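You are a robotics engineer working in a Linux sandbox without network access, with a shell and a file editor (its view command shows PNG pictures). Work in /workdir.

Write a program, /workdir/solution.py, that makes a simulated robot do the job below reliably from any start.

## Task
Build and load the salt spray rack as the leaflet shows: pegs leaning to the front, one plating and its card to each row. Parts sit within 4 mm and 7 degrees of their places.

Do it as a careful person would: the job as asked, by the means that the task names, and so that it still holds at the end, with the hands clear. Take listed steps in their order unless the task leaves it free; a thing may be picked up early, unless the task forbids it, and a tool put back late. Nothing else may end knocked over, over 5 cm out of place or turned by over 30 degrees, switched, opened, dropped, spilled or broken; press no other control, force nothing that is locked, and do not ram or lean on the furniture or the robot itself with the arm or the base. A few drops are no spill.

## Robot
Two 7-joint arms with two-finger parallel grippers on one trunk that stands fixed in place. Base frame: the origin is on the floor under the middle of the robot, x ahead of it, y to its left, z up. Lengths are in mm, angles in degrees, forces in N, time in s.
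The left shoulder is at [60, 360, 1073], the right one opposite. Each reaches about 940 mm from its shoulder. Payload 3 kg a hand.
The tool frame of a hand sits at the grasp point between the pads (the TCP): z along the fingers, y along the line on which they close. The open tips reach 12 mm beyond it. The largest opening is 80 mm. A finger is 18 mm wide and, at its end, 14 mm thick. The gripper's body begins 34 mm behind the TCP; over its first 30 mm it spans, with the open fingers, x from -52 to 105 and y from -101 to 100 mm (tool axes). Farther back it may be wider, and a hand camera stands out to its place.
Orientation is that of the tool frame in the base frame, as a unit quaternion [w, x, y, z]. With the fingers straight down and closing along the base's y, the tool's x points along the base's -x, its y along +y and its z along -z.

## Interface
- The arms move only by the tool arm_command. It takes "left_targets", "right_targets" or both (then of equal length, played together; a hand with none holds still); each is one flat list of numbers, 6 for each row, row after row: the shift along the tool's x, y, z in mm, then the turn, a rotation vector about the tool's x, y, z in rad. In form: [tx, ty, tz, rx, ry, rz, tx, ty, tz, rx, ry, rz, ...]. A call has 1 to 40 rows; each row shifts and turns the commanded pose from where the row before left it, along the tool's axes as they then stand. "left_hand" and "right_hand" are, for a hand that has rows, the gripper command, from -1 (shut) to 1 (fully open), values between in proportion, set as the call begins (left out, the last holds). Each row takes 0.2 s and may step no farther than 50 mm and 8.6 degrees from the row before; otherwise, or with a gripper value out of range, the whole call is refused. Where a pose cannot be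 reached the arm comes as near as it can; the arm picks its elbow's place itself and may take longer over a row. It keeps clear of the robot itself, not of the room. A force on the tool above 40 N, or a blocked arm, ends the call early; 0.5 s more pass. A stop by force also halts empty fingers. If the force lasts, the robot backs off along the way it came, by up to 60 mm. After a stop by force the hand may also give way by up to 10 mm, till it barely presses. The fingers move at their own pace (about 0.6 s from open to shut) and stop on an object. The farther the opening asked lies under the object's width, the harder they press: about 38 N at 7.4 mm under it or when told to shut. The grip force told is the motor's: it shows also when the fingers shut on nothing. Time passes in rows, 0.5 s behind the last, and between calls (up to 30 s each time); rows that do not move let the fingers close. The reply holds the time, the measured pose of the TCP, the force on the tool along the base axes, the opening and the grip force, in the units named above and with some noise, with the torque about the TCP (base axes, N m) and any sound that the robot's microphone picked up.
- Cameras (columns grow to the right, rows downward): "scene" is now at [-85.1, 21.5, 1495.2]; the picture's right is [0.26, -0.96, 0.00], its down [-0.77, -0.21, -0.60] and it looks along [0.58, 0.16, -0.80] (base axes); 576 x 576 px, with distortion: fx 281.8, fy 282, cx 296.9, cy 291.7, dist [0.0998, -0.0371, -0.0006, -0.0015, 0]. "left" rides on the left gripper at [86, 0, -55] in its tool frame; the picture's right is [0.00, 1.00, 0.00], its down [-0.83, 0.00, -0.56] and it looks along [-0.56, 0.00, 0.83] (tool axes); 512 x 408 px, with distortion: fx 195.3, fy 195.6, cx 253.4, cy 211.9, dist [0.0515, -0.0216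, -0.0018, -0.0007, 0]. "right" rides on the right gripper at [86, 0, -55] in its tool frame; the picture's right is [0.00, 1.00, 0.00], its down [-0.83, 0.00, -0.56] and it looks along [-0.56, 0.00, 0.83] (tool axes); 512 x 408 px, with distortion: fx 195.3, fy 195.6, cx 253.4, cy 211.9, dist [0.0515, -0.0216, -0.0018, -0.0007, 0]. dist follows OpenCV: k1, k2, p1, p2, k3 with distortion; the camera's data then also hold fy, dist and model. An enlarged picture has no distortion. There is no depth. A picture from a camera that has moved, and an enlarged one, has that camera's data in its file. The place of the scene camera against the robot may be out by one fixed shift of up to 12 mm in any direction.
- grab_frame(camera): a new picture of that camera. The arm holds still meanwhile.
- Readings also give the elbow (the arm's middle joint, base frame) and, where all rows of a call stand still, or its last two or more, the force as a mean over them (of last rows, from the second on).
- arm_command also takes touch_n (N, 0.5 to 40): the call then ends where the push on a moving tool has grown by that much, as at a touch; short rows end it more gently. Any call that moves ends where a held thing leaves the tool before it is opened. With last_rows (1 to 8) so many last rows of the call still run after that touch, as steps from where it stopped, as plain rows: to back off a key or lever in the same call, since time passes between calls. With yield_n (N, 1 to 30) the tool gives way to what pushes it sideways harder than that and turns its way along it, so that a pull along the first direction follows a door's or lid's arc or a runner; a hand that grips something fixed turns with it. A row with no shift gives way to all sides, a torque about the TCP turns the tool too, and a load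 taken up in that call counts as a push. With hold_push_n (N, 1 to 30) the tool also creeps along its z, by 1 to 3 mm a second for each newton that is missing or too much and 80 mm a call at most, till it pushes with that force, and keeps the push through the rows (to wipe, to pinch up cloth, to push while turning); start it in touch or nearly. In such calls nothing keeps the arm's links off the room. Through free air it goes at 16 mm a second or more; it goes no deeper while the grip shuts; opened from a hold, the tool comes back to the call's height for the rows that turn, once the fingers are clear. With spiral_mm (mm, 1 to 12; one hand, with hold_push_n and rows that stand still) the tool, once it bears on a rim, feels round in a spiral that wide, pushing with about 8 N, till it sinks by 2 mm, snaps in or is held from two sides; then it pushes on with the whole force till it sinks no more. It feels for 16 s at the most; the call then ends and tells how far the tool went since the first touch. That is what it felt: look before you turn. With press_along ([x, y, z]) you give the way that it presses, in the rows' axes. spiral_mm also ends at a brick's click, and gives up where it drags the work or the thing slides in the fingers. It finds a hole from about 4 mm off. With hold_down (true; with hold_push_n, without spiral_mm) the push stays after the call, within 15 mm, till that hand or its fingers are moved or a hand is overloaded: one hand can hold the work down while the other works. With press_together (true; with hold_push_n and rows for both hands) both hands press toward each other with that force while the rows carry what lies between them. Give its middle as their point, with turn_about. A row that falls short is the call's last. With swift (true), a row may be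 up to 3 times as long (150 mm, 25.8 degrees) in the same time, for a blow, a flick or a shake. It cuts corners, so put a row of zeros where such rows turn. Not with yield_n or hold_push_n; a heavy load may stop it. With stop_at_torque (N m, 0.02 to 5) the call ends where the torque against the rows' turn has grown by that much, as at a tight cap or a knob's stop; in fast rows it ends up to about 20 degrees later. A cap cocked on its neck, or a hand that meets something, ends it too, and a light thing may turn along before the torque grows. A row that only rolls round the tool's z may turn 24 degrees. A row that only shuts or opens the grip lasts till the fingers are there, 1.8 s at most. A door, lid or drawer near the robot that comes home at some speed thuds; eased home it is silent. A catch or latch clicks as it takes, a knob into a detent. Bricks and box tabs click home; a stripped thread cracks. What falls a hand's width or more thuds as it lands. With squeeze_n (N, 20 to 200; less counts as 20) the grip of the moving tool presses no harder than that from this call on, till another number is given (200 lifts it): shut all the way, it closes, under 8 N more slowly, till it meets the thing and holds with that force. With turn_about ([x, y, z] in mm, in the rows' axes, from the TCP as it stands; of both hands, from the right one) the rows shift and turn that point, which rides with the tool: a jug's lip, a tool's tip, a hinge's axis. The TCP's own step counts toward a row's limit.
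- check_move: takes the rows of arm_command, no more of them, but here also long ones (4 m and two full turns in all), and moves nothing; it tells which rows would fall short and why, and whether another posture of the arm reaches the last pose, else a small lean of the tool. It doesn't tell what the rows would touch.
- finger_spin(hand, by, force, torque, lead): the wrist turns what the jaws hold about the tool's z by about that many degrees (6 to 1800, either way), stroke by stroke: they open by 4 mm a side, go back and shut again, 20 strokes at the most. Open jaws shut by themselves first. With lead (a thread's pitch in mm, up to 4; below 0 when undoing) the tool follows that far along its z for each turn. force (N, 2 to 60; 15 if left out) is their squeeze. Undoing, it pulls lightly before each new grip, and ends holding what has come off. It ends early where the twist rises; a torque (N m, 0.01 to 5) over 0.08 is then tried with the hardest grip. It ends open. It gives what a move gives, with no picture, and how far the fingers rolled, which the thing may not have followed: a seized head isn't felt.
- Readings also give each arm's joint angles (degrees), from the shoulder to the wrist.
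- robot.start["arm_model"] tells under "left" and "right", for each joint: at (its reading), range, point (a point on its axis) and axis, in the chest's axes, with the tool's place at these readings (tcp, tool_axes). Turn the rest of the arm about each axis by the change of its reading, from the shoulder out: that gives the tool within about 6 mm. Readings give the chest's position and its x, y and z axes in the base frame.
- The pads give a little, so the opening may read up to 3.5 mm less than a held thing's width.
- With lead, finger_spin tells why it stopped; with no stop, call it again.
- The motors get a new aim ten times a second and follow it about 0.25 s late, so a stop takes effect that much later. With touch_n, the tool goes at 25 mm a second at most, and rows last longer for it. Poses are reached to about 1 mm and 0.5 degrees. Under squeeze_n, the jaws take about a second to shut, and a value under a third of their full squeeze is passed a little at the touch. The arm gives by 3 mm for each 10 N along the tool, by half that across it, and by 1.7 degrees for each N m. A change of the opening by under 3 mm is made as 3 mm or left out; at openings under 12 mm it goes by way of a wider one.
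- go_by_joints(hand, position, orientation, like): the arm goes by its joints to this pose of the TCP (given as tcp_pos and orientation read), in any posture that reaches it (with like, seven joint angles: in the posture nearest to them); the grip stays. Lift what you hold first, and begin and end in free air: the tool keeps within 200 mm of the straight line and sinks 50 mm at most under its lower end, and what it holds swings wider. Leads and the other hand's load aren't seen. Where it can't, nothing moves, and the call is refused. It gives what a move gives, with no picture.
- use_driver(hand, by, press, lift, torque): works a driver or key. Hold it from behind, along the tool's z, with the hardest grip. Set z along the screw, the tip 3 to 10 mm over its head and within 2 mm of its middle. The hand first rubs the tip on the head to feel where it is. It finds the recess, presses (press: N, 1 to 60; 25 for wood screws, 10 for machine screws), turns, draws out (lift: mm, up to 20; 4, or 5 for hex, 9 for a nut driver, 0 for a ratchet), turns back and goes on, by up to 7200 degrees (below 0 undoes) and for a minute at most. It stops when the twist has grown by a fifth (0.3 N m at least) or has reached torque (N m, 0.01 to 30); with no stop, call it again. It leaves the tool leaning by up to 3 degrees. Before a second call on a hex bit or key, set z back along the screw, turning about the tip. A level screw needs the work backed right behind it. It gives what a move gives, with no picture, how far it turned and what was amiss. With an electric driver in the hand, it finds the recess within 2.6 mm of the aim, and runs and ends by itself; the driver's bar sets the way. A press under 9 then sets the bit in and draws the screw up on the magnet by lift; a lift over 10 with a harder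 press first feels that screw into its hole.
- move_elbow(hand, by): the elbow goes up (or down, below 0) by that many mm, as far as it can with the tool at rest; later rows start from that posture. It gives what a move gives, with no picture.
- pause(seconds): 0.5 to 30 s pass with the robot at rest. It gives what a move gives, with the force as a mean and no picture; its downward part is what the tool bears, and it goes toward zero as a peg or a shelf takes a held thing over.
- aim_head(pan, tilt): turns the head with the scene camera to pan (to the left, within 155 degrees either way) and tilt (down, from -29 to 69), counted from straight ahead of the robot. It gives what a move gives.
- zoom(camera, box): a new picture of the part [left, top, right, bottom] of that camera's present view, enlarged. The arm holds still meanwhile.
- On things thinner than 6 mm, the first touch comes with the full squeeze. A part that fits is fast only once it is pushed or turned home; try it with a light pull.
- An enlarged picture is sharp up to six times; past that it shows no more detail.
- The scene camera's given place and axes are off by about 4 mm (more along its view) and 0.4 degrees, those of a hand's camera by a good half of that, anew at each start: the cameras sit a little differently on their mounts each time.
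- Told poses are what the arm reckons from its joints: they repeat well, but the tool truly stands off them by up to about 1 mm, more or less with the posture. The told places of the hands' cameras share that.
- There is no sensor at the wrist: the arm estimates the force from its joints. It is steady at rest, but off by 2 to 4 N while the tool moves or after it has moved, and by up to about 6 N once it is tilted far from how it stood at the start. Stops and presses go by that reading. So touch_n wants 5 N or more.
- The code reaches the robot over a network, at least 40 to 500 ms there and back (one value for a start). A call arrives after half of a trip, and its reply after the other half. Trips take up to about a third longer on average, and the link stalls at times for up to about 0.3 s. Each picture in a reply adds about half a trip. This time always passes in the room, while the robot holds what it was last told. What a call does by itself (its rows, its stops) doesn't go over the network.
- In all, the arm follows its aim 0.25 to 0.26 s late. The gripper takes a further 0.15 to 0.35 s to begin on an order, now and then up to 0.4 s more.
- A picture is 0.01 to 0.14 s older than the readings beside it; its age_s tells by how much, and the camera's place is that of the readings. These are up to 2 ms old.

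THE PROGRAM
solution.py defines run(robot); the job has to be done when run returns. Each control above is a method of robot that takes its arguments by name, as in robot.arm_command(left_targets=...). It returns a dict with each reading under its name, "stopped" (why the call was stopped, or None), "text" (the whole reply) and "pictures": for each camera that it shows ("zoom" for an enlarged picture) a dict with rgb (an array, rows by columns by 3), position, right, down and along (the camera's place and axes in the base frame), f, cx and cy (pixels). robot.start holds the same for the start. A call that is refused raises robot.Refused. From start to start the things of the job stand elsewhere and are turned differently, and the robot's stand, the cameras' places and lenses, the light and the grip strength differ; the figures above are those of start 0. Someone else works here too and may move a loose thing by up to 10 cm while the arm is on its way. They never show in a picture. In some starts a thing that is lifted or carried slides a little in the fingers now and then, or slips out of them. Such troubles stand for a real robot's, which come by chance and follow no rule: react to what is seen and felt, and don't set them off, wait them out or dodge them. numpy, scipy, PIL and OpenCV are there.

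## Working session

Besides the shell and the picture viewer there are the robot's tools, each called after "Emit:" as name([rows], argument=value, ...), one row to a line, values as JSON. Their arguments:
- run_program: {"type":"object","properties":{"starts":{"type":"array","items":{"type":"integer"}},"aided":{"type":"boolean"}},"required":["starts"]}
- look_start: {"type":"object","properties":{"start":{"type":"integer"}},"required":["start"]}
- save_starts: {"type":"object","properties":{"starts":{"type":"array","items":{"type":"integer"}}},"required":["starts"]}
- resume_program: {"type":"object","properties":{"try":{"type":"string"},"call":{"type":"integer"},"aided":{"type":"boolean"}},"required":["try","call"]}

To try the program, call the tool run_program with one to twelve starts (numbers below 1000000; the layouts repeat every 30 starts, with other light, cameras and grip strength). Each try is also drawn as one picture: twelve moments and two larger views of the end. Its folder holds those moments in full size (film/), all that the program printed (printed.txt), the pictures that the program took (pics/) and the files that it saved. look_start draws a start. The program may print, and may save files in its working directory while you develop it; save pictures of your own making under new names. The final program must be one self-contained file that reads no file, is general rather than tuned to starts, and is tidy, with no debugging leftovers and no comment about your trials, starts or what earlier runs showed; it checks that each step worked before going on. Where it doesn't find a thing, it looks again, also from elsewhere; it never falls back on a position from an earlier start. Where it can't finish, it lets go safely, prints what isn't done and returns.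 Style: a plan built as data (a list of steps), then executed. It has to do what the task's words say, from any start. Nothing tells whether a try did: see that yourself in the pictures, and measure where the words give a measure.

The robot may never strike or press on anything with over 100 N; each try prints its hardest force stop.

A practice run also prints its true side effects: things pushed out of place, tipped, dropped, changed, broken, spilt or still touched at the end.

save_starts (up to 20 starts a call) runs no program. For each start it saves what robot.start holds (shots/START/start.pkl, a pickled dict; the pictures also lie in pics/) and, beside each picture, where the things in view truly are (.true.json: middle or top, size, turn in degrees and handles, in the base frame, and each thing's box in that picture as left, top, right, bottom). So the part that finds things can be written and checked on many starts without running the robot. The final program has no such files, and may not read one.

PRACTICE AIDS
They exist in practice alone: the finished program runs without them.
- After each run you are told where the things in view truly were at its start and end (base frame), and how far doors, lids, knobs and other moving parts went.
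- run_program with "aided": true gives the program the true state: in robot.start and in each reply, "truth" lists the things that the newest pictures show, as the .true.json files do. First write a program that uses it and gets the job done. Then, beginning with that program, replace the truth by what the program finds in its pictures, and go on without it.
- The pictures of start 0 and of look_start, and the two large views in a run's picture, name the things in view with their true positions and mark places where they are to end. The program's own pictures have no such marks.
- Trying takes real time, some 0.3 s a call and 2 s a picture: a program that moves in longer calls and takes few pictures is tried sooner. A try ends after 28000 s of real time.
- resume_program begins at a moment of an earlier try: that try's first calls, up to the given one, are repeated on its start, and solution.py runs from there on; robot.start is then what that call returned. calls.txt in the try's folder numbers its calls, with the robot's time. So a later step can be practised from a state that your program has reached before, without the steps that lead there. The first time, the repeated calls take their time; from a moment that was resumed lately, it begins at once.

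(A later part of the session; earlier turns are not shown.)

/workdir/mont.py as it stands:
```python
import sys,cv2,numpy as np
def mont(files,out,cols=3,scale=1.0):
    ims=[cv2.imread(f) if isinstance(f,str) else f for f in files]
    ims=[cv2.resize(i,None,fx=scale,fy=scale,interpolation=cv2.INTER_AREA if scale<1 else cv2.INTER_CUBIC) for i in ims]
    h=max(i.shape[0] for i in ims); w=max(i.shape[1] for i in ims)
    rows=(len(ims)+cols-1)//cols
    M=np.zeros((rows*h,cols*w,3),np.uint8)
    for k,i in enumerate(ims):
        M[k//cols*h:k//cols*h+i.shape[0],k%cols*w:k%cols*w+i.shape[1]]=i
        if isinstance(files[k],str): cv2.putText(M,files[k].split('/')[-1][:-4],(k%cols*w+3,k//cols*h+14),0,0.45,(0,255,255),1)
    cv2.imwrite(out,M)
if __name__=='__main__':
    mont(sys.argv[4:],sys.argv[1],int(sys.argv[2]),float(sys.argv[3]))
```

```bash
cd /workdir && tail -28 runs/014_start1/log.txt | cut -c1-330; python3 mont.py /tmp/m.png 2 1.0 $(ls runs/014_start1/pics/*zoom.png | tail -4)
```

```text
36s l park/travel/go 14 [ 329.   700.6 1128.7] err [ 0.4  1.1  1.3  0.4 -0.2  0.1] w 79.6 0.1 F [-0.5, -0.6, -0.3] q [-39, -22, -12, 133, -4, 69, -8] 
tool z [ 0.9  0.  -0.5]
37s r raise_elbow [ 330.1 -699.9 1129.3] elbow [-40.0, -397.1, 1382.2] [24.0, -334.0, 1397.0] q [-46, -22, -5, 133, -2, 69, -10] 
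43s r run/travel/go 24 [716.8  90.6 892. ] err [-3.1 -1.2  1.1  0.2 -0.   0.1] w 0.0 28.8 F [2.6, -0.6, 1.8] q [-98, -71, 121, 94, 4, -1, 66] 
45s r _run_code/<module>/run 21 [751.3  92.5 892.4] err [ 21.8   0.7 -42.8  -0.   -0.1   0.2] w 0.0 28.7 F [0.0, -1.7, 1.0] q [-104, -73, 123, 85, 4, 1, 65] stopped in row 11 (right hand): the force on the tool changed by as much as was asked; the commanded pose now 
47s r <module>/run/go 3 [695.1  90.6 888. ] err [ 1.2 -1.2  1.6  0.1 -0.1  0.1] w 0.0 28.5 F [2.5, -0.4, 0.5] q [-94, -71, 120, 98, 6, -2, 66] 
49s r raise_elbow [694.8  91.  888.7] elbow [153.2, -53.1, 1136.0] [193.1, -86.0, 1191.0] q [-103, -60, 126, 92, -60, 5, 118] 
55s r run/travel/go 28 [ 734.2 -109.8  879.7] err [-0.8 -0.2  0.3  0.1  0.  -0. ] w 79.9 0.0 F [0.3, 0.0, 1.7] q [-140, -46, 155, 84, 22, 56, -171] 
57s r park/new/unwind 9 [ 470.3 -108.7 1110.2] err [ 0.3 -1.1 -0.2  0.   0.2  0.1] w 79.9 0.1 F [1.7, 0.5, 0.5] q [-102, 18, 138, 127, -13, 67, -138] 
62s r unwind [ 330.3 -700.  1129.7] elbow [296.1, -208.9, 1241.1] [30.2, -331.1, 1397.0] q [-49, -22, -2, 133, -1, 69, -11] 
[[-0.  -1.   0. ]
 [-0.7  0.  -0.7]
 [ 0.7 -0.  -0.7]] [[-0.   1.   0. ]
 [ 0.7  0.   0.7]
 [ 0.7  0.  -0.7]]
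66s l run/travel/go 19 [ 450.     5.5 1004.5] err [-0.7  0.   0.9 -0.4 -0.3  0. ] w 20.4 0.1 F [1.0, 1.6, -0.4] q [-4, -5, 40, 140, 74, 40, 68] 
70s r run/travel/go 17 [ 447.5  -84.5 1084.5] err [-0.  -2.5  0.5 -0.1 -0.3 -0.2] w 23.8 0.1 F [1.7, -1.6, 2.1] q [-23, -27, 43, 143, 72, 65, 70] 
80 23.476176591926247 True
73s r <module>/run/feel 8 [ 450.2  -56.1 1057.2] err [ 0.8  0.2 -0.1  0.   0.4 -0.1] w 23.8 0.1 F [2.3, -2.6, 3.3] q [-23, -22, 48, 142, 75, 58, 69] 
60 10.200265051261198 True
74s r <module>/run/feel 5 [ 450.3  -43.4 1042.7] err [-0.5  0.3 -0.9 -0.1 -0.1 -0.2] w 23.8 0.1 F [3.1, -1.2, 2.8] q [-23, -19, 51, 142, 75, 54, 68] 
40 -1.0799705049282977 True
76s r <module>/run/feel 5 [ 450.2  -28.4 1030.3] err [ 1.3  0.2 -1.5  0.   0.3  0.1] w 23.8 0.0 F [1.8, -3.8, 7.5] q [-22, -15, 53, 141, 76, 51, 68] 
30 -7.2347691659325335 True
77s r <module>/run/feel 3 [ 451.1  -27.8 1029. ] err [  0.8   1.1 -10.2   0.2   0.5   0.2] w 23.8 0.0 F [3.8, -2.2, 4.1] q [-22, -14, 53, 141, 76, 50, 68] stopped in row 3 (right hand): the force on the tool changed by as much as was asked (hand on the other arm); 
22 -8.365789809179265 True
78s r <module>/run/feel 4 [ 449.9  -26.9 1026.7] err [ -0.1  -0.1 -15.9   0.    0.    0.2] w 23.8 0.0 F [2.6, -0.6, 2.8] q [-22, -14, 53, 141, 76, 49, 68] stopped in row 3 (right hand): the force on the tool changed by as much as was asked (hand on the other arm); 
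80s r <module>/run/go 4 [ 449.5  -84.7 1085.4] err [ 0.5 -0.5 -0.3 -0.3 -0.5 -0. ] w 23.8 0.0 F [2.3, -0.8, 1.6] q [-22, -26, 42, 143, 71, 64, 71] 
```

View /tmp/m.png

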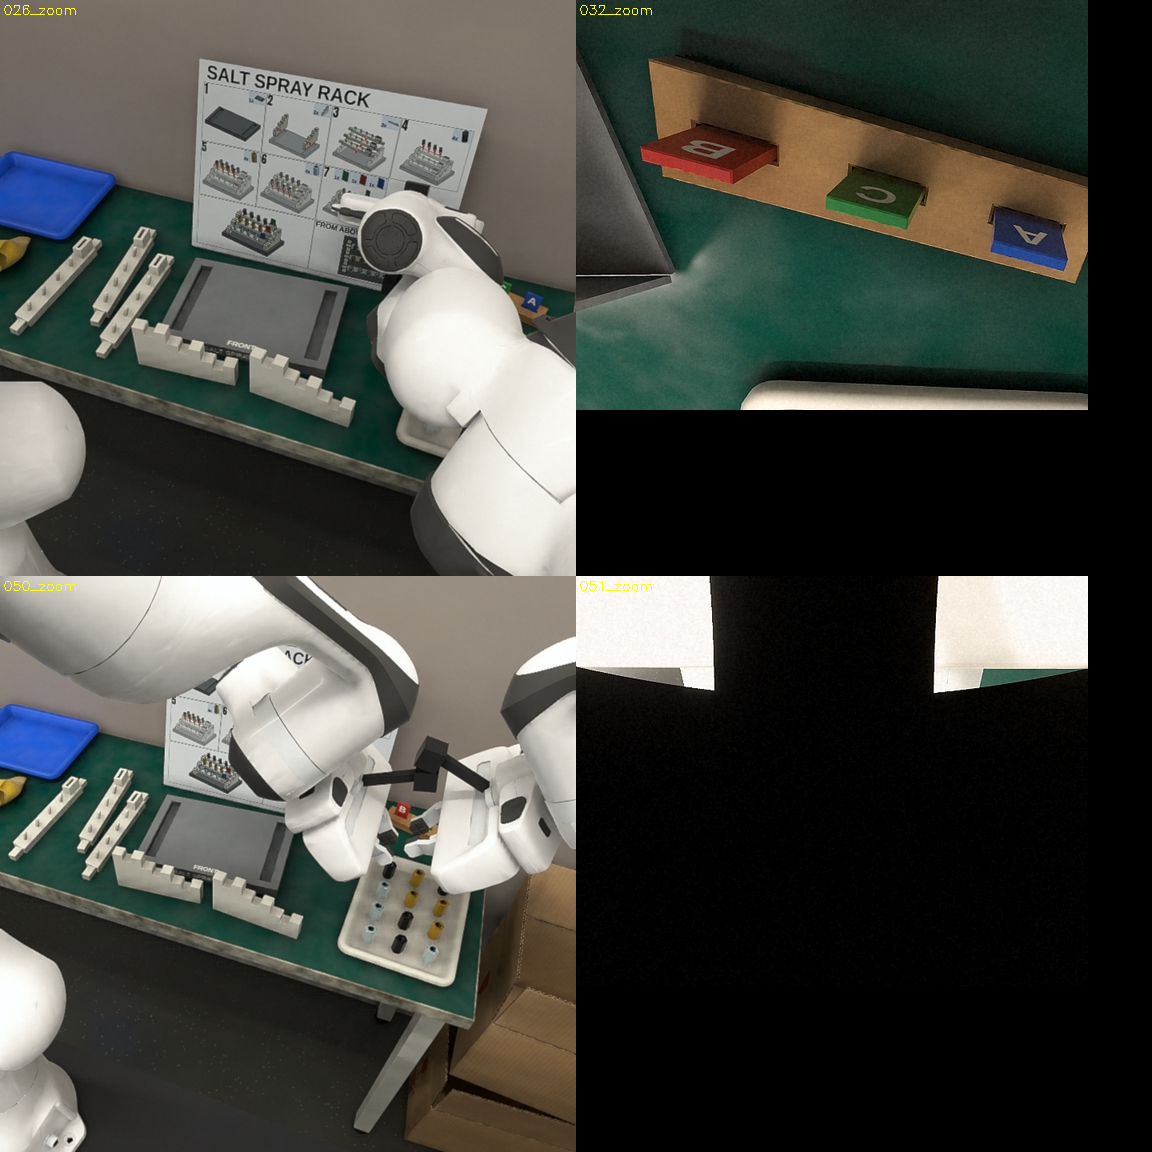

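```bash
cd /workdir && ls && wc -l src/*.py && cat src/10_geometry.py src/20_parts.py src/25_plan.py
```

```text
__pycache__
body.py
build.sh
cam0.py
col.py
dev_hooks.py
devlib.py
exp1.py
fg2.py
fg3.py
fg4.py
fg5.py
fitgeo.py
mont.py
pics
runs
shots
solution.py
src
src_v1
start0
summ.py
t1.py
t2.py
t3.py
t4.py
t5.py
t6.py
vt.py
wall.py
  174 src/10_geometry.py
   76 src/20_parts.py
   66 src/25_plan.py
  240 src/30_vision.py
  173 src/40_arm.py
  229 src/50_bench.py
  203 src/60_job.py
 1161 total
"""Builds and loads the salt spray rack: two ends, three peg bars, twelve test nuts, three lot cards."""
import functools
import itertools
from dataclasses import dataclass

import cv2
import numpy as np
from scipy import ndimage
from scipy.spatial import ConvexHull
from scipy.spatial.transform import Rotation


# ---------------------------------------------------------------- poses (4 x 4, mm and degrees)

def pose(x=0.0, y=0.0, z=0.0, yaw=0.0, pitch=0.0, roll=0.0):
    T = np.eye(4)
    T[:3, :3] = Rotation.from_euler("ZYX", [yaw, pitch, roll], degrees=True).as_matrix()
    T[:3, 3] = x, y, z
    return T


def twist(v):
    """The pose for a shift in mm and a rotation vector in rad."""
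    T = np.eye(4)
    T[:3, :3] = Rotation.from_rotvec(v[3:]).as_matrix()
    T[:3, 3] = v[:3]
    return T


def untwist(T):
    return np.r_[T[:3, 3], Rotation.from_matrix(T[:3, :3]).as_rotvec()]


def inv(T):
    return np.linalg.inv(T)


def apply(T, points):
    return np.asarray(points, float) @ T[:3, :3].T + T[:3, 3]


def heading(T):
    return np.degrees(np.arctan2(T[1, 0], T[0, 0]))


def angle_between(a, b):
    return np.degrees(np.arctan2(np.linalg.norm(np.cross(a, b)), np.dot(a, b)))


def gap(A, B):
    """Distance and angle between two poses."""
    v = untwist(inv(A) @ B)
    return np.linalg.norm(v[:3]), np.degrees(np.linalg.norm(v[3:]))


def unit(v):
    return v / np.maximum(np.linalg.norm(v, axis=-1, keepdims=True), 1e-12)


# ---------------------------------------------------------------- solids

def box(x, y, z):
    return np.array(list(itertools.product(x, y, z)), float)


def ring(radius, z, sides=20):
    a = np.arange(sides) * 2 * np.pi / sides
    return np.c_[radius * np.cos(a), radius * np.sin(a), np.full(sides, z)]


def pocket(x, y, length, width, floor, top, lead):
    """A rectangular recess with a chamfered mouth, as two cuts."""
    def section(grow, z):
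        return box((x - length / 2 - grow, x + length / 2 + grow), (y - width / 2 - grow, y + width / 2 + grow), z)
    return [section(0, (floor, top)), np.r_[section(0, (top - lead,)), section(lead, (top + 0.01,))]]


class Solid:
    """Convex pieces joined together, less convex cuts; holds sample points along all their edges."""

    def __init__(self, pieces, cuts=(), step=3.0):
        self.pieces = pieces
        self.corners = np.vstack(pieces)
        self.low, self.high = self.corners.min(0), self.corners.max(0)
        self.centre, self.size = (self.low + self.high) / 2, np.linalg.norm(self.high - self.low)
        self.is_cut = np.array([False] * len(pieces) + [True] * len(cuts))
        self.planes, samples = [], []
        for corners in [*pieces, *cuts]:
            hull = ConvexHull(corners)
            self.planes.append(np.unique(hull.equations.round(6), axis=0))
            for i, neighbours in enumerate(hull.neighbors):
                for k, j in enumerate(neighbours):
                    if i < j and hull.equations[i, :3] @ hull.equations[j, :3] < 0.9999:
                        a, b = corners[np.delete(hull.simplices[i], k)]
                        length = np.linalg.norm(b - a)
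                        count = max(1, round(length / step))
                        share = min(1.0, length / count / step)
                        samples += [np.r_[a + (b - a) * (n + 0.5) / count, (b - a) / length, share] for n in range(count)]
        samples = np.array(samples)
        self.points, self.tangents, self.shares = samples[:, :3], samples[:, 3:6], samples[:, 6]

    def cast(self, origin, rays):
        """Distance (inf for a miss) and surface normal where rays from one point first meet the solid."""
        rows = np.arange(len(rays))
        enter, leave, normals = [], [], []
        for planes, cut in zip(self.planes, self.is_cut):
            slope = rays @ planes[:, :3].T
            slope[np.abs(slope) < 1e-9] = 1e-9
            t = -(planes[:, :3] @ origin + planes[:, 3]) / slope
            near, far = np.where(slope < 0, t, -np.inf), np.where(slope > 0, t, np.inf)
            enter.append(near.max(1))
            leave.append(far.min(1))
            normals.append(-planes[far.argmin(1), :3] if cut else planes[near.argmax(1), :3])
        enter, leave = np.array(enter), np.array(leave)
        hits = np.where((enter < leave) & (leave > 0), np.where(self.is_cut[:, None], leave, enter), np.inf)
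        within = (hits[:, None] + 0.02 > enter) & (hits[:, None] + 0.02 < leave)
        hits[~within[:, ~self.is_cut].any(1) | within[:, self.is_cut].any(1)] = np.inf
        first = hits.argmin(0)
        return hits[first, rows], np.array(normals)[first, rows]

    def edges_seen_from(self, eye):
        """Indices of the samples that lie on a visible crease or outline."""
        offset = self.points - eye
        distance = np.linalg.norm(offset, axis=1)
        across = np.cross(unit(offset), self.tangents)
        sides = [self.cast(eye, unit(offset + s * 0.08 * unit(across))) for s in (1, -1)]
        (t1, n1), (t2, n2) = [(np.minimum(t, 1e6), n) for t, n in sides]
        here = np.minimum(np.abs(t1 - distance), np.abs(t2 - distance)) < 1.2
        crease = ((n1 * n2).sum(1) < 0.85) | (np.abs(t1 - t2) > 2.5)
        return np.flatnonzero(here & crease & (np.linalg.norm(across, axis=1) > 0.15))

    def distance(self, points, limit):
        """A lower bound on the distance to the nearest of the points (below 0 inside), at most limit."""
        near = points[((points > self.low - limit) & (points < self.high + limit)).all(1)]
        depth = np.array([(near @ planes[:, :3].T + planes[:, 3]).max(1) for planes in self.planes])
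        return np.vstack([depth[~self.is_cut].min(0), -depth[self.is_cut]]).max(0).min(initial=limit)


@dataclass(eq=False)
class Body:
    solid: Solid
    pose: np.ndarray

    @property
    def centre(self):
        return apply(self.pose, self.solid.centre)

    @property
    def corners(self):
        return apply(self.pose, self.solid.corners)

    def moved(self, move):
        return Body(self.solid, move @ self.pose)

    def surrounds(self, point, margin):
        local = apply(inv(self.pose), point)
        return (local > self.solid.low - margin).all() and (local < self.solid.high + margin).all()

    def hides(self, eye, points):
        """Which of the points this body hides from the eye."""
        local = inv(self.pose)
        eye, points = apply(local, eye), apply(local, points)
        if (np.minimum(eye, points.min(0)) > self.solid.high).any() or (np.maximum(eye, points.max(0)) < self.solid.low).any():
            return np.zeros(len(points), bool)
        return self.solid.cast(eye, unit(points - eye))[0] < np.linalg.norm(points - eye, axis=1) - 0.5

    def clearance(self, other, limit):
        """The gap between two bodies, at most limit."""
        relative = inv(self.pose) @ other.pose
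        corners = apply(relative, other.solid.corners)
        if (corners.min(0) > self.solid.high + limit).any() or (corners.max(0) < self.solid.low - limit).any():
            return limit
        return min(self.solid.distance(apply(relative, other.solid.points), limit),
                   other.solid.distance(apply(inv(relative), self.solid.points), limit))


# ---------------------------------------------------------------- the things, each with its origin under its middle

BENCH = 750.0
SLOT_X, SLOT_FLOOR = 105.0, 10.0
STEPS = {"front": (-50.0, 40.0), "middle": (0.0, 60.0), "back": (50.0, 80.0)}
NOTCH_DEPTH = 12.0
PEGS = [pose(x, 0, 16, roll=15) for x in (-76, -38, 0, 38)]
CARD_SLOT = pose(77, 0, 21)


def end_solid():
    pieces = []
    for y, top in STEPS.values():
        pieces.append(box((-9, 9), (y - 25, y + 25), (0, top - NOTCH_DEPTH)))
        for s in (-1, 1):
            pieces.append(np.r_[box((-9, 9), (y + s * 25, y + s * 7.4), (0, top - 1.5)),
                                box((-9, 9), (y + s * 25, y + s * 8.9), (top,))])
    return Solid(pieces, step=2.5)


def bar_solid():
    tenons = box((-118, 118), (-7, 7), (0.5, 12))
    beam = np.r_[box((-94.5, 94.5), (-12,), (0, 12.8)), box((-94.5, 94.5), (12,), (0, 19.2))]
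    holder = box((60.7, 93.3), (-8, 8), (5, 34))
    peg = np.r_[ring(3.5, -2), ring(3.5, 17), ring(2, 20)]
    return Solid([tenons, beam, holder, *(apply(T, peg) for T in PEGS)],
                 pocket(CARD_SLOT[0, 3], 0, 24.6, 4.6, CARD_SLOT[2, 3], 34, 1.0), step=2.5)


def nut_solid():
    body = np.r_[ring(9.8, 1, 6), ring(9.8, 29, 6), ring(8.45, 0, 24), ring(8.45, 30, 24)]
    bore = [np.r_[ring(4.5, -1), ring(4.5, 31)], np.r_[ring(4.5, 29.2), ring(5.25, 30.01)], np.r_[ring(4.5, 0.8), ring(5.25, -0.01)]]
    return Solid([body], bore, step=1.5)


@functools.cache
def hand_solid(opening, with_camera=True):
    """The gripper in its tool frame, with the wrist behind it."""
    pieces = [np.r_[box((-18, 18), (-95, 95), (-34,)), box((-22, 22), (-100, 100), (-43,)), box((-31, 31), (-102, 102), (-100,))],
              box((-52, -28), (-18, 18), (-80, -40)), np.r_[ring(50, -100, 12), ring(58, -330, 12)]]
    for s in (-1, 1):
        def finger(inner, outer, half_width, z):
            return box((-half_width, half_width), (s * (opening / 2 + inner), s * (opening / 2 + outer)), z)
        pieces += [finger(0, 14, 9, (-6.5, 12)), np.r_[finger(8, 14.5, 9, (-6.5,)), finger(16, 26, 10.5, (-22,))],
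                   finger(10, 26, 10.5, (-34, -22))]
    if with_camera:
        pieces += [apply(pose(92.5, 0, -64.5, pitch=-34), box((-12, 12), (-14, 14), (-11, 11))),
                   np.r_[box((30,), (-6, 6), (-98, -86)), box((85,), (-6, 6), (-74, -62))]]
    return Solid(pieces, step=6.0)


BASE = Solid([box((-130, 130), (-90, 90), (0, 22))],
             [cut for s in (-1, 1) for cut in pocket(s * SLOT_X, 0, 18.8, 150.8, SLOT_FLOOR, 22, 1.5)], step=4.0)
END, BAR, NUT = end_solid(), bar_solid(), nut_solid()
CARD = Solid([box((-12, 12), (-2, 2), (0, 40))], step=1.5)
STAND = Solid([box((-75, 75), (-17.7, 17.7), (0, 15.7))], [box((x - 13, x + 13), (-3, 3), (5, 16)) for x in (-50, 0, 50)])
LEAFLET = Solid([np.r_[box((-212, 212), (0, 125), (0,)), box((-212, 212), (83,), (289,))]], step=6.0)


class PadEdges:
    """The sharp edges of the finger pads as the hand's own camera sees them, at one opening."""
    opening = 24.0

    def __init__(self):
        lines = np.array([[(8.5, 1, 9.6), (8.5, 9, 9.6)], [(8.5, 9.46, 9.6), (8.5, 9.46, -5.9)],
                          [(8.5, 8.1, -5.9), (-8.55, 8.1, -5.8)], [(-8.55, 8, -5.8), (-8.55, 0.5, -5.8)],
                          [(-8.55, -0.13, -5.8), (-3.5, -0.13, -5.8)]]) + [0, self.opening / 2, 0]
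        lines = np.r_[lines, lines * [1, -1, 1]]
        self.points = np.vstack([np.linspace(a, b, 20)[2:-2] for a, b in lines])
        self.tangents = np.repeat(unit(lines[:, 1] - lines[:, 0]), 16, axis=0)
        self.shares = np.ones(len(self.points))

    def edges_seen_from(self, eye):
        return np.arange(len(self.points))


# ---------------------------------------------------------------- how parts are handled, and the plan

DOWN = pose(pitch=180)


@dataclass(eq=False)
class Grasp:
    """The tool's pose in the part's frame, the part's width there, how far under it the fingers close, and a cost."""
    pose: np.ndarray
    width: float
    pinch: float
    cost: float


def grasps(points, yaws, pitches, width, pinch=9.0, cost=0.0):
    return [Grasp(pose(*point, yaw) @ DOWN @ pose(pitch=pitch), width, pinch, cost + rank + abs(pitch) / 15)
            for rank, point in enumerate(points) for yaw in yaws for pitch in pitches]


@dataclass(eq=False)
class Kind:
    """A sort of part: its ways to be gripped, the turns that leave it the same, its ways to rest (first as laid out,
    within those yaws) and how deep it goes home."""
    solid: Solid
    grasps: list
    symmetries: list
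    rests: list
    yaws: tuple
    depth: float


def resting(*heights_and_turns):
    return [pose(z=BENCH + height, pitch=pitch, roll=roll) for height, pitch, roll in heights_and_turns]


ENDS = Kind(END, grasps([(0, 15, 53), (0, 33, 70)], (90, -90), (0, 15, -15, 30, -30), 18),
            [pose()], resting((0, 0, 0), (9, 90, 0), (9, -90, 0)), (-180, 180), 12)
BARS = Kind(BAR, grasps([(10, 0, 14), (19, 0, 14), (-19, 0, 14)], (0, 180), (0,), 24)
            + grasps([(19, 0, 16), (-19, 0, 16)], (0, 180), (15, -15), 24, cost=1),
            [pose()], resting((0, 0, 0), (12, 0, 90), (12, 0, -90)), (-180, 180), 12)
NUTS = Kind(NUT, grasps([(0, 0, 27)], range(0, 360, 60), (0, 15, -15, 30, -30), 17),
            [pose(yaw=yaw) for yaw in range(0, 360, 60)], resting((3, 0, 0), (10, 0, 90)), (0, 60), 20)
CARDS = Kind(CARD, grasps([(0, 0, 41), (0, 0, 38)], (90, -90), (0, 15, -15, 30, -30), 24, pinch=3.5),
             [pose()], resting((5, 0, 0), (2, 0, -90)), (-180, 0), 13)


@dataclass(eq=False)
class Step:
    """Puts a part at its seat in the frame of the first of the rack's parts that guide it."""
    name: str
    kind: Kind
    colour: str
    guides: tuple
    seat: np.ndarray


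ROWS = (("back", "black", "green"), ("middle", "gold", "red"), ("front", "silver", "blue"))
PLAN = [
    *(Step(f"{side} end", ENDS, "white", ("base",), pose(x, 0, SLOT_FLOOR)) for side, x in (("right", SLOT_X), ("left", -SLOT_X))),
    *(Step(f"{row} bar", BARS, "white", ("base", "left end", "right end"), pose(0, y, SLOT_FLOOR + top - NOTCH_DEPTH))
      for row, (y, top) in STEPS.items()),
    *(Step(f"{plating} nut {n}", NUTS, plating, (f"{row} bar",), peg) for row, plating, _ in ROWS for n, peg in enumerate(PEGS, 1)),
    *(Step(f"{colour} card", CARDS, colour, (f"{row} bar",), CARD_SLOT) for row, _, colour in ROWS),
]
```

```bash
cd /workdir && cat src/00* src/30_vision.py src/40_arm.py
```

```text
# ---------------------------------------------------------------- pictures

# Ranges of brightness, warmth (red over blue) and greenness, as logarithms against the grey of the rack's base.
COLOURS = {
    "bench": ((-1.7, -0.4), (-1.3, -0.15), (0.22, 0.8)),
    "grey": ((-0.9, 0.22), (-0.22, 0.17), (-0.1, 0.12)),
    "white": ((-0.05, 0.9), (0.05, 0.3), (-0.1, 0.14)),
    "paper": ((0.1, 0.9), (-0.15, 0.08), (-0.1, 0.1)),
    "wood": ((-1.3, 0.2), (0.45, 1.05), (-0.05, 0.22)),
    "black": ((-3.0, -0.7), (-0.3, 0.25), (-0.15, 0.15)),
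    "gold": ((-1.3, 0.3), (0.7, 2.2), (0.2, 0.8)),
    "silver": ((-0.2, 0.8), (-0.35, 0.05), (0.0, 0.2)),
    "green": ((-1.5, -0.1), (-0.45, 0.25), (0.6, 1.4)),
    "red": ((-1.6, 0.0), (0.9, 2.4), (-1.0, -0.2)),
    "blue": ((-1.4, 0.0), (-2.0, -0.7), (-0.35, 0.12)),
}


class View:
    """An undistorted picture, the pose of its camera, and the bodies of the robot that stand in its way."""

    def __init__(self, picture, camera_pose, white, screens=()):
        self.pose, self.white, self.screens = camera_pose, white, list(screens)
        self.eye = camera_pose[:3, 3]
        self.focal, self.middle = picture["f"], np.array([picture["cx"], picture["cy"]])
        self.rgb = cv2.GaussianBlur(np.asarray(picture["rgb"], np.float32), (0, 0), 0.8)

    def pixels(self, points):
        local = apply(inv(self.pose), points)
        return self.middle + self.focal * local[..., :2] / np.maximum(local[..., 2:], 1e-3)

    def shows(self, points, screens=()):
        pixels = self.pixels(points)
        seen = ((pixels > 3) & (pixels < np.array(self.rgb.shape[1::-1]) - 4)).all(1)
        for body in [*self.screens, *screens]:
            if seen.any():
                seen[seen] = ~body.hides(self.eye, points[seen])
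        return seen

    def sample(self, image, pixels, border=cv2.BORDER_CONSTANT):
        return cv2.remap(image, np.clip(pixels, -9e3, 9e3).astype(np.float32), None, cv2.INTER_LINEAR, borderMode=border)

    def silhouette(self, bodies):
        mask = np.zeros(self.rgb.shape[:2], np.uint8)
        for body in bodies:
            for piece in body.solid.pieces:
                corners = apply(body.pose, piece)
                if (apply(inv(self.pose), corners)[:, 2] > 5).all():
                    cv2.fillConvexPoly(mask, cv2.convexHull(np.rint(self.pixels(corners)).astype(np.int32)), 1)
        return mask > 0

    def likeness(self, colour):
        """For each pixel, from 0 to 1, how well it has that colour."""
        red, green, blue = np.moveaxis(np.log((self.rgb + 4) / (self.white + 4)), -1, 0)
        features = (red + green + blue) / 3, red - blue, green - (red + blue) / 2
        inside = [np.minimum(f - low, high - f) / (0.15 * (high - low)) for f, (low, high) in zip(features, COLOURS[colour])]
        likeness = np.clip(np.min(inside, axis=0) + 0.5, 0, 1).astype(np.float32)
        return np.maximum(likeness, ndimage.binary_fill_holes(likeness > 0.8))

    def colour_share(self, body, colour, screens=()):
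        """The share of what shows of the body that has that colour."""
        rows, columns = (index[::len(index) // 400 + 1] for index in np.nonzero(self.silhouette([body])))
        if len(rows) == 0:
            return 0.0
        rays = unit(np.c_[np.c_[columns, rows] - self.middle, np.full(len(rows), self.focal)]) @ self.pose[:3, :3].T
        depth = body.solid.cast(apply(inv(body.pose), self.eye), rays @ body.pose[:3, :3])[0]
        seen = np.isfinite(depth) & self.shows(self.eye + rays * np.minimum(depth, 1e4)[:, None], screens)
        return self.likeness(colour)[rows, columns][seen].sum() / max(seen.sum(), 1)

    def flatten(self, image, xs, ys, z):
        """The picture laid onto a level plane, rows along x."""
        return self.sample(image, self.pixels(np.stack(np.broadcast_arrays(xs[:, None], ys, z), axis=-1)))


# ---------------------------------------------------------------- searching by silhouette

def stencil(body, eye, level, cell, half):
    """The body's shadow from the eye on a level plane, as weights: positive inside and negative on a rim around it."""
    mask = np.zeros((2 * half + 1,) * 2, np.uint8)
    for piece in body.solid.pieces:
        rays = apply(body.pose, piece) - eye
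        shadow = (eye + rays * (level - eye[2]) / rays[:, 2:] - body.centre)[:, 1::-1] / cell + half
        cv2.fillConvexPoly(mask, cv2.convexHull(np.rint(shadow * 16).astype(np.int32)), 1, shift=4)
    rim = cv2.dilate(mask, np.ones((7, 7))) - mask
    return (mask / mask.sum() - rim / rim.sum()).astype(np.float32)


def search(view, likeness, solid, rest, area, yaws):
    """Scores and bodies for the places in the area (low and high x, y) where the solid may lie in that resting pose."""
    resting = Body(solid, rest)
    level, extent = resting.centre[2], np.abs(resting.corners - resting.centre).max(0)
    radius, height = np.hypot(*extent[:2]), view.eye[2] - level
    cell = np.clip(radius / 35, 1, 5)
    steps = int(min(1.5 * height / extent[2], 200 / cell)) + 1
    found = []
    for x, y in itertools.product(*(np.arange(low + steps * cell, high + steps * cell, 2 * steps * cell) for low, high in area)):
        lean = np.hypot(x - view.eye[0], y - view.eye[1]) / (height - extent[2])
        half = int((radius * height / (height - extent[2]) + extent[2] * lean) / cell) + 5
        offsets = np.arange(-steps - half, steps + half + 1) * cell
        image = view.flatten(likeness, x + offsets, y + offsets, level)
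        if image.sum() * cell ** 2 < radius ** 2 / 5:
            continue
        for yaw in np.arange(*yaws, np.degrees(2 * cell / radius)):
            body = resting.moved(pose(x, y, 0, yaw) @ pose(*-resting.centre[:2]))
            scores = cv2.matchTemplate(image, stencil(body, view.eye, level, cell, half), cv2.TM_CCORR)
            for i, j in np.argwhere((scores > 0.3) & (scores == cv2.dilate(scores, np.ones((15, 15))))):
                place = x + (i - steps) * cell, y + (j - steps) * cell
                if all(low <= v <= high for v, (low, high) in zip(place, area)):
                    found.append((scores[i, j], body.moved(pose(place[0] - x, place[1] - y))))
    return found


# ---------------------------------------------------------------- fitting edges

class Edges:
    """The edges of some bodies that one view should show: points, directions and weights."""

    def __init__(self, view, bodies, screens):
        rows = []
        for body in bodies:
            solid = body.solid
            index = solid.edges_seen_from(apply(inv(body.pose), view.eye))
            found = np.c_[apply(body.pose, solid.points[index]), solid.tangents[index] @ body.pose[:3, :3].T, solid.shares[index]]
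            rows.append(found[view.shows(found[:, :3], [other for other in [*bodies, *screens] if other is not body])])
        rows = np.vstack(rows)
        rows = rows[::len(rows) // 700 + 1]
        self.view, self.points, self.tangents, self.weights = view, rows[:, :3], rows[:, 3:6], rows[:, 6]

    def place(self, move, frame):
        """Projects the moved edges, and reckons by how many pixels a twist of frame shifts each across itself."""
        view = self.view
        points = apply(move, self.points)
        self.pixels = view.pixels(points)
        self.along = unit(view.pixels(points + 0.1 * self.tangents @ move[:3, :3].T) - self.pixels)
        self.across = self.along[:, ::-1] * [-1, 1]
        depth = apply(inv(view.pose), points)[:, 2:]
        slope = np.c_[view.focal * self.across, -(self.across * (self.pixels - view.middle)).sum(1)] / depth
        slope = slope @ view.pose[:3, :3].T @ frame[:3, :3]
        self.per_mm = np.linalg.norm(slope, axis=1)
        self.jacobian = np.c_[slope, np.cross(apply(inv(frame), points), slope)]

    def contrast(self, half):
        """The picture's slope across each edge, from half pixels on one side to as many on the other."""
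        line = self.pixels[:, None] + np.arange(-half - 1, half + 2)[:, None] * self.across[:, None]
        profile = np.mean([self.view.sample(self.view.rgb, line + k * self.along[:, None], cv2.BORDER_REPLICATE)
                           for k in (-3, -1.5, 0, 1.5, 3)], axis=0)
        return np.linalg.norm(profile[:, 2:] - profile[:, :-2], axis=2) / 2

    def votes(self, twists):
        """For each twist, the weight of the edges that it brings near an edge in the picture."""
        shifts = self.jacobian.astype(np.float32) @ twists.T.astype(np.float32)
        half, slack = int(min(3 * shifts.std(1).max(), 200)) + 3, int(0.25 * shifts.std()) + 1
        contrast = self.contrast(half)
        strength = np.maximum(contrast - 1.5, 0) / (contrast + 5)
        strength = cv2.blur(cv2.dilate(strength, np.ones((1, 2 * slack - 1))), (slack | 1, 1))
        columns = np.clip(np.rint(shifts).astype(int) + half, 0, 2 * half)
        return self.weights @ np.take_along_axis(strength, columns, 1)

    def nearest(self, within):
        """The offset in mm to the most likely edge in the picture, and how sure that edge is."""
        reach = np.maximum(2.0, within * self.per_mm)[:, None]
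        half = int(np.median(reach)) + 2
        contrast, offsets = self.contrast(half), np.arange(1 - half, half)
        before, at, after = contrast[:, :-2], contrast[:, 1:-1], contrast[:, 2:]
        score = ((at >= after) & (at > before) & (at > 2.5)) * np.sqrt(np.minimum(at, 30)) * np.exp(-1.5 * (offsets / reach) ** 2)
        best = np.arange(len(score)), score.argmax(1)
        fraction = 0.5 * (before[best] - after[best]) / np.minimum(before[best] - 2 * at[best] + after[best], -1e-6)
        return (offsets[best[1]] + np.clip(fraction, -1, 1)) / self.per_mm, (score[best] > 0) * np.minimum(at[best] / 12, 1)


@dataclass
class Fit:
    move: np.ndarray
    support: float


def fit(bodies, views, frame, spread, screens=()):
    """Finds the one move, of about spread (mm, degrees) in frame's axes, that lays the bodies' edges on the pictures'."""
    sigma = np.r_[spread[:3], np.radians(spread[3:])]
    guesses = np.random.default_rng(0).normal(size=(3000, 6))
    guesses[0] = 0
    x = np.zeros(6)
    for stage in (1.0, 0.45, 0.2, 0.08, -0.8, -0.5, -0.4):
        moved = frame @ twist(x)
        if stage in (1.0, 0.45, -0.8):
            anchor = moved
            edges = [Edges(view, [body.moved(moved @ inv(frame)) for body in bodies], screens) for view in views]
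            edges = [e for e in edges if len(e.points) >= 8]
            if not edges:
                return Fit(np.eye(4), 0.0)
        for e in edges:
            e.place(moved @ inv(anchor), moved)
        weights = np.concatenate([e.weights for e in edges])
        if stage > 0:
            steps = guesses * sigma * stage
            score = sum(e.votes(steps) for e in edges) / weights.sum() - 0.002 * (((x + steps) / sigma) ** 2).sum(1)
            step = steps[score.argmax()]
        else:
            offsets, sureness = np.hstack([e.nearest(-stage) for e in edges])
            per_mm = np.concatenate([e.per_mm for e in edges])
            jacobian = np.vstack([e.jacobian for e in edges]) / per_mm[:, None]
            noise, step = np.maximum(0.15, 0.5 / per_mm), np.zeros(6)
            for _ in range(6):
                misfit = (offsets - jacobian @ step) / noise
                w = weights * sureness / (1 + misfit ** 2) / (3 * noise) ** 2
                step = np.linalg.solve(jacobian.T @ (jacobian * w[:, None]) + np.diag(sigma ** -2),
                                       jacobian.T @ (w * offsets) - x / sigma ** 2)
        x = untwist(twist(x) @ twist(step))
    return Fit(frame @ twist(x) @ inv(frame), weights @ ((sureness > 0) & (np.abs(misfit) < 2.5)) / weights.sum())


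def settle(body, views, shift, turn, screens=(), lift=1.0, tilt=0.3):
    """Fits a body that rests on something level."""
    return fit([body], views, pose(*body.centre), (shift, shift, lift, tilt, tilt, turn), screens)


def detect(views, solid, colour, rests, area, count, yaws=(-180, 180), known=(), lift=1.0):
    """Up to count bodies of one sort that are none of the known ones, best first, each with a quality from 0 to 1."""
    candidates = []
    for view in views:
        likeness = view.likeness(colour) * ~view.silhouette([*view.screens, *(b for b in known if b.solid is LEAFLET)])
        candidates += [(score, body, view) for rest in rests for score, body in search(view, likeness, solid, rest, area, yaws)]
    tried, fitted = [], []
    for score, body, view in sorted(candidates, key=lambda c: -c[0]):
        rivals = [other for other in tried if other.surrounds(body.centre, 6)]
        if len(rivals) > len(rests) or any(gap(other.pose, body.pose)[1] < 20 for other in rivals) or \
                any(other.solid is solid and other.surrounds(body.centre, 2) for other in known):
            continue
        tried.append(body)
        result = settle(body, [view], max(2.5, solid.size / 70), 350 / solid.size, known, lift)
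        fitted.append(((score + result.support) / 2, body.moved(result.move)))
        if len(tried) >= (count + 2) * (len(rests) + 1):
            break
    chosen = []
    for quality, body in sorted(fitted, key=lambda f: -f[0]):
        if all(body.clearance(other, 0) > -4 for other in known) and all(body.clearance(other, 1) > 0 for _, other in chosen):
            chosen.append((quality, body))
    return chosen[:count]


# ---------------------------------------------------------------- the robot

class Setback(Exception):
    """Something did not go as planned; the step is taken up again."""


def camera_pose(picture):
    T = pose(*picture["position"])
    T[:3, :3] = Rotation.from_matrix(np.array([picture["right"], picture["down"], picture["along"]], float).T).as_matrix()
    return T


class Camera:
    """Takes enlarged pictures, which have no distortion."""

    def __init__(self, robot, name):
        self.robot, self.name, self.data = robot, name, robot.start["pictures"][name]
        self.white = np.array([120.0, 126.0, 129.0])

    def view(self, own_pose, points, screens=()):
        """A view that takes in all the points, as far as the camera's field allows."""
        data = self.data
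        local = apply(inv(own_pose), points)
        rays = local[:, :2] / np.maximum(local[:, 2:], 0.4 * np.linalg.norm(local, axis=1, keepdims=True))
        r2 = np.minimum((rays ** 2).sum(1, keepdims=True), 2)
        size = np.array(data["rgb"].shape[1::-1], float)
        pixels = [data["cx"], data["cy"]] + data["f"] * rays * (1 + data["dist"][0] * r2 + data["dist"][1] * r2 ** 2)
        low, high = np.clip(pixels.min(0), 0, size), np.clip(pixels.max(0), 0, size)
        half = size / 2 * np.clip(((high - low) / size).max(), 1 / 5, 1)
        middle = np.clip((low + high) / 2, half, size - half)
        reply = self.robot.zoom(camera=self.name, box=[float(v) for v in (*(middle - half), *(middle + half))])
        return View(reply["pictures"]["zoom"], own_pose, self.white, screens)


class Arm:
    """One arm with its gripper, its camera and the part that it holds."""
    OPEN = 80.0

    def __init__(self, robot, side):
        self.robot, self.side, self.reading = robot, side, robot.start
        self.sign = 1 if side == "left" else -1
        self.shoulder = np.array([60.0, 360.0 * self.sign, 1073.0])
        self.parking = pose(330, 700 * self.sign, 1130, 40 * self.sign) @ DOWN
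        self.camera = Camera(robot, side)
        self.mount = inv(self.pose) @ camera_pose(self.camera.data)
        self.part = self.grasp = self.hold = None

    @property
    def pose(self):
        w, x, y, z = self.reading[self.side + "_orientation"]
        T = pose(*self.reading[self.side + "_tcp_pos"])
        T[:3, :3] = Rotation.from_quat([x, y, z, w]).as_matrix()
        return T

    @property
    def opening(self):
        return float(self.reading[self.side + "_width"])

    @property
    def held(self):
        return Body(self.part.solid, self.pose @ self.hold)

    def bodies(self, tool, opening=None):
        """The hand at that pose, and what it holds."""
        hand = Body(hand_solid(round(self.opening if opening is None else opening)), tool)
        return [hand, Body(self.part.solid, tool @ self.hold)] if self.part else [hand]

    def spin_and_tilt(self, tool):
        """The tool's turn about the vertical, counted within the wrist's range, and its tilt from straight down."""
        axis = np.cross([0, 0, -1], tool[:3, 2])
        tilt = unit(axis) * np.radians(angle_between([0, 0, -1], tool[:3, 2]))
        spin = heading(twist(np.r_[0, 0, 0, -tilt]) @ tool @ DOWN)
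        return spin - 360 * round((spin - self.easiest_spin(tool)) / 360), tilt

    def easiest_spin(self, tool):
        x, y, _ = apply(tool, (0, 0, -207)) - self.shoulder
        return np.degrees(np.arctan2(y, x)) - 45 * self.sign

    def strain(self, tool):
        """A cost that is 0 well inside the arm's range and about 20 at its limits."""
        flange = apply(tool, (0, 0, -207)) - self.shoulder
        stretch = np.linalg.norm(flange - 88 * unit(flange - (flange @ tool[:3, 2]) * tool[:3, 2]))
        twisted = abs(self.spin_and_tilt(tool)[0] - self.easiest_spin(tool))
        return 20 * (max(0, (stretch - 630) / 80) ** 3 + max(0, (290 - stretch) / 120) ** 2 + max(0, (twisted - 110) / 50) ** 2)

    def between(self, start, end, step=40.0, turn=8.0):
        """Poses along a straight line from just after start to end, turning the way that the wrist can."""
        (spin0, tilt0), (spin1, tilt1) = self.spin_and_tilt(start), self.spin_and_tilt(end)
        if gap(start, end)[1] < 12:
            spin1 -= 360 * round((spin1 - spin0) / 360)
        angle = np.hypot(spin1 - spin0, np.degrees(np.linalg.norm(tilt1 - tilt0))) * 1.1
        count = int(max(gap(start, end)[0] / step, angle / turn)) + 1
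        first, last = np.r_[start[:3, 3], tilt0, spin0], np.r_[end[:3, 3], tilt1, spin1]
        return [twist(v[:6]) @ pose(yaw=v[6]) @ DOWN for v in np.linspace(first, last, count + 1)[1:]]

    def through(self, stations, **steps):
        return [T for a, b in zip([self.pose, *stations], stations) for T in self.between(a, b, **steps)]

    def rows(self, start, poses):
        return {self.side + "_targets": [float(v) for a, b in zip([start, *poses], poses) for v in untwist(inv(a) @ b)]}

    def can_reach(self, stations):
        reply = self.robot.check_move(**self.rows(self.pose, self.through(stations, step=300, turn=45)))
        return not any("would fall short" in key for key in reply)

    def follow(self, poses, opening=None, **options):
        """Moves through the poses; tells whether something stopped the arm on the way."""
        if opening is not None:
            options[self.side + "_hand"] = float(np.clip(opening / 40 - 1, -1, 1))
        start = self.pose
        for first in range(0, len(poses), 40):
            chunk = poses[first:first + 40]
            self.reading = self.robot.arm_command(**self.rows(start, chunk), **options)
            if self.part and ("left the tool" in (self.reading["stopped"] or "") or self.opening < self.grasp.width - 0.75 * self.grasp.pinch):
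                self.part = None
                raise Setback("the part slipped out of the fingers")
            if self.reading["stopped"]:
                return True
            start = chunk[-1]
        return False

    def go(self, stations, opening=None):
        """A move through free air."""
        for _ in range(2):
            if self.follow([*self.through(stations), stations[-1]], opening):
                raise Setback(self.reading["stopped"])
            if max(gap(self.pose, stations[-1])) < 4:
                return
            stations = stations[-1:]
        raise Setback(f"the {self.side} arm fell short")

    def raise_elbow(self):
        """Rows let the elbow wander sideways; this brings it back over the line from the shoulder to the wrist."""
        sideways = unit(np.cross([0, 0, 1], apply(self.pose, (0, 0, -207)) - self.shoulder))
        if abs((self.reading[self.side + "_elbow"] - self.shoulder) @ sideways) > 60:
            self.reading = self.robot.move_elbow(hand=self.side, by=250)

    @property
    def is_wound_up(self):
        return np.abs(self.reading[self.side + "_joint angles"])[[0, 2, 4]].max() > 100

    def unwind(self):
        """Goes to the parking place by the joints, into a plain posture."""
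        self.follow(self.through([self.clear_of_bench]))
        x, y, z, w = Rotation.from_matrix(self.parking[:3, :3]).as_quat().tolist()
        self.reading = self.robot.go_by_joints(hand=self.side, position=self.parking[:3, 3].tolist(), orientation=[w, x, y, z],
                                               like=[-50, -22, 0, 133, 0, 69, -10])

    @property
    def clear_of_bench(self):
        x, _, z = self.pose[:3, 3]
        return pose(min(0, 470 - x), 0, max(0, 1110 - z)) @ self.pose

    def feel(self, stations, step=5.0, force=10.0):
        """A slow move that ends at a touch; tells whether there was one."""
        return self.follow(self.through(stations, step=step, turn=2.5), touch_n=force)

    def grip(self, opening):
        self.follow([self.pose], opening)

    def look(self, points):
        return self.camera.view(self.pose @ self.mount, points, [Body(hand_solid(round(self.opening), False), self.pose)])

    def calibrate(self):
        """Finds where the camera truly sits from the edges of the hand's own pads."""
        self.grip(PadEdges.opening)
        view = self.camera.view(self.mount, box((-12, 12), (-32, 32), (-10, 14)))
        result = fit([Body(PadEdges(), np.eye(4))], [view], self.mount, (2.5, 2.5, 2.5, 0.05, 0.05, 0.3))
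        if result.support > 0.7:
            self.mount = inv(result.move) @ self.mount
        return result.support > 0.7cat: 'src/00*': No such file or directory
```

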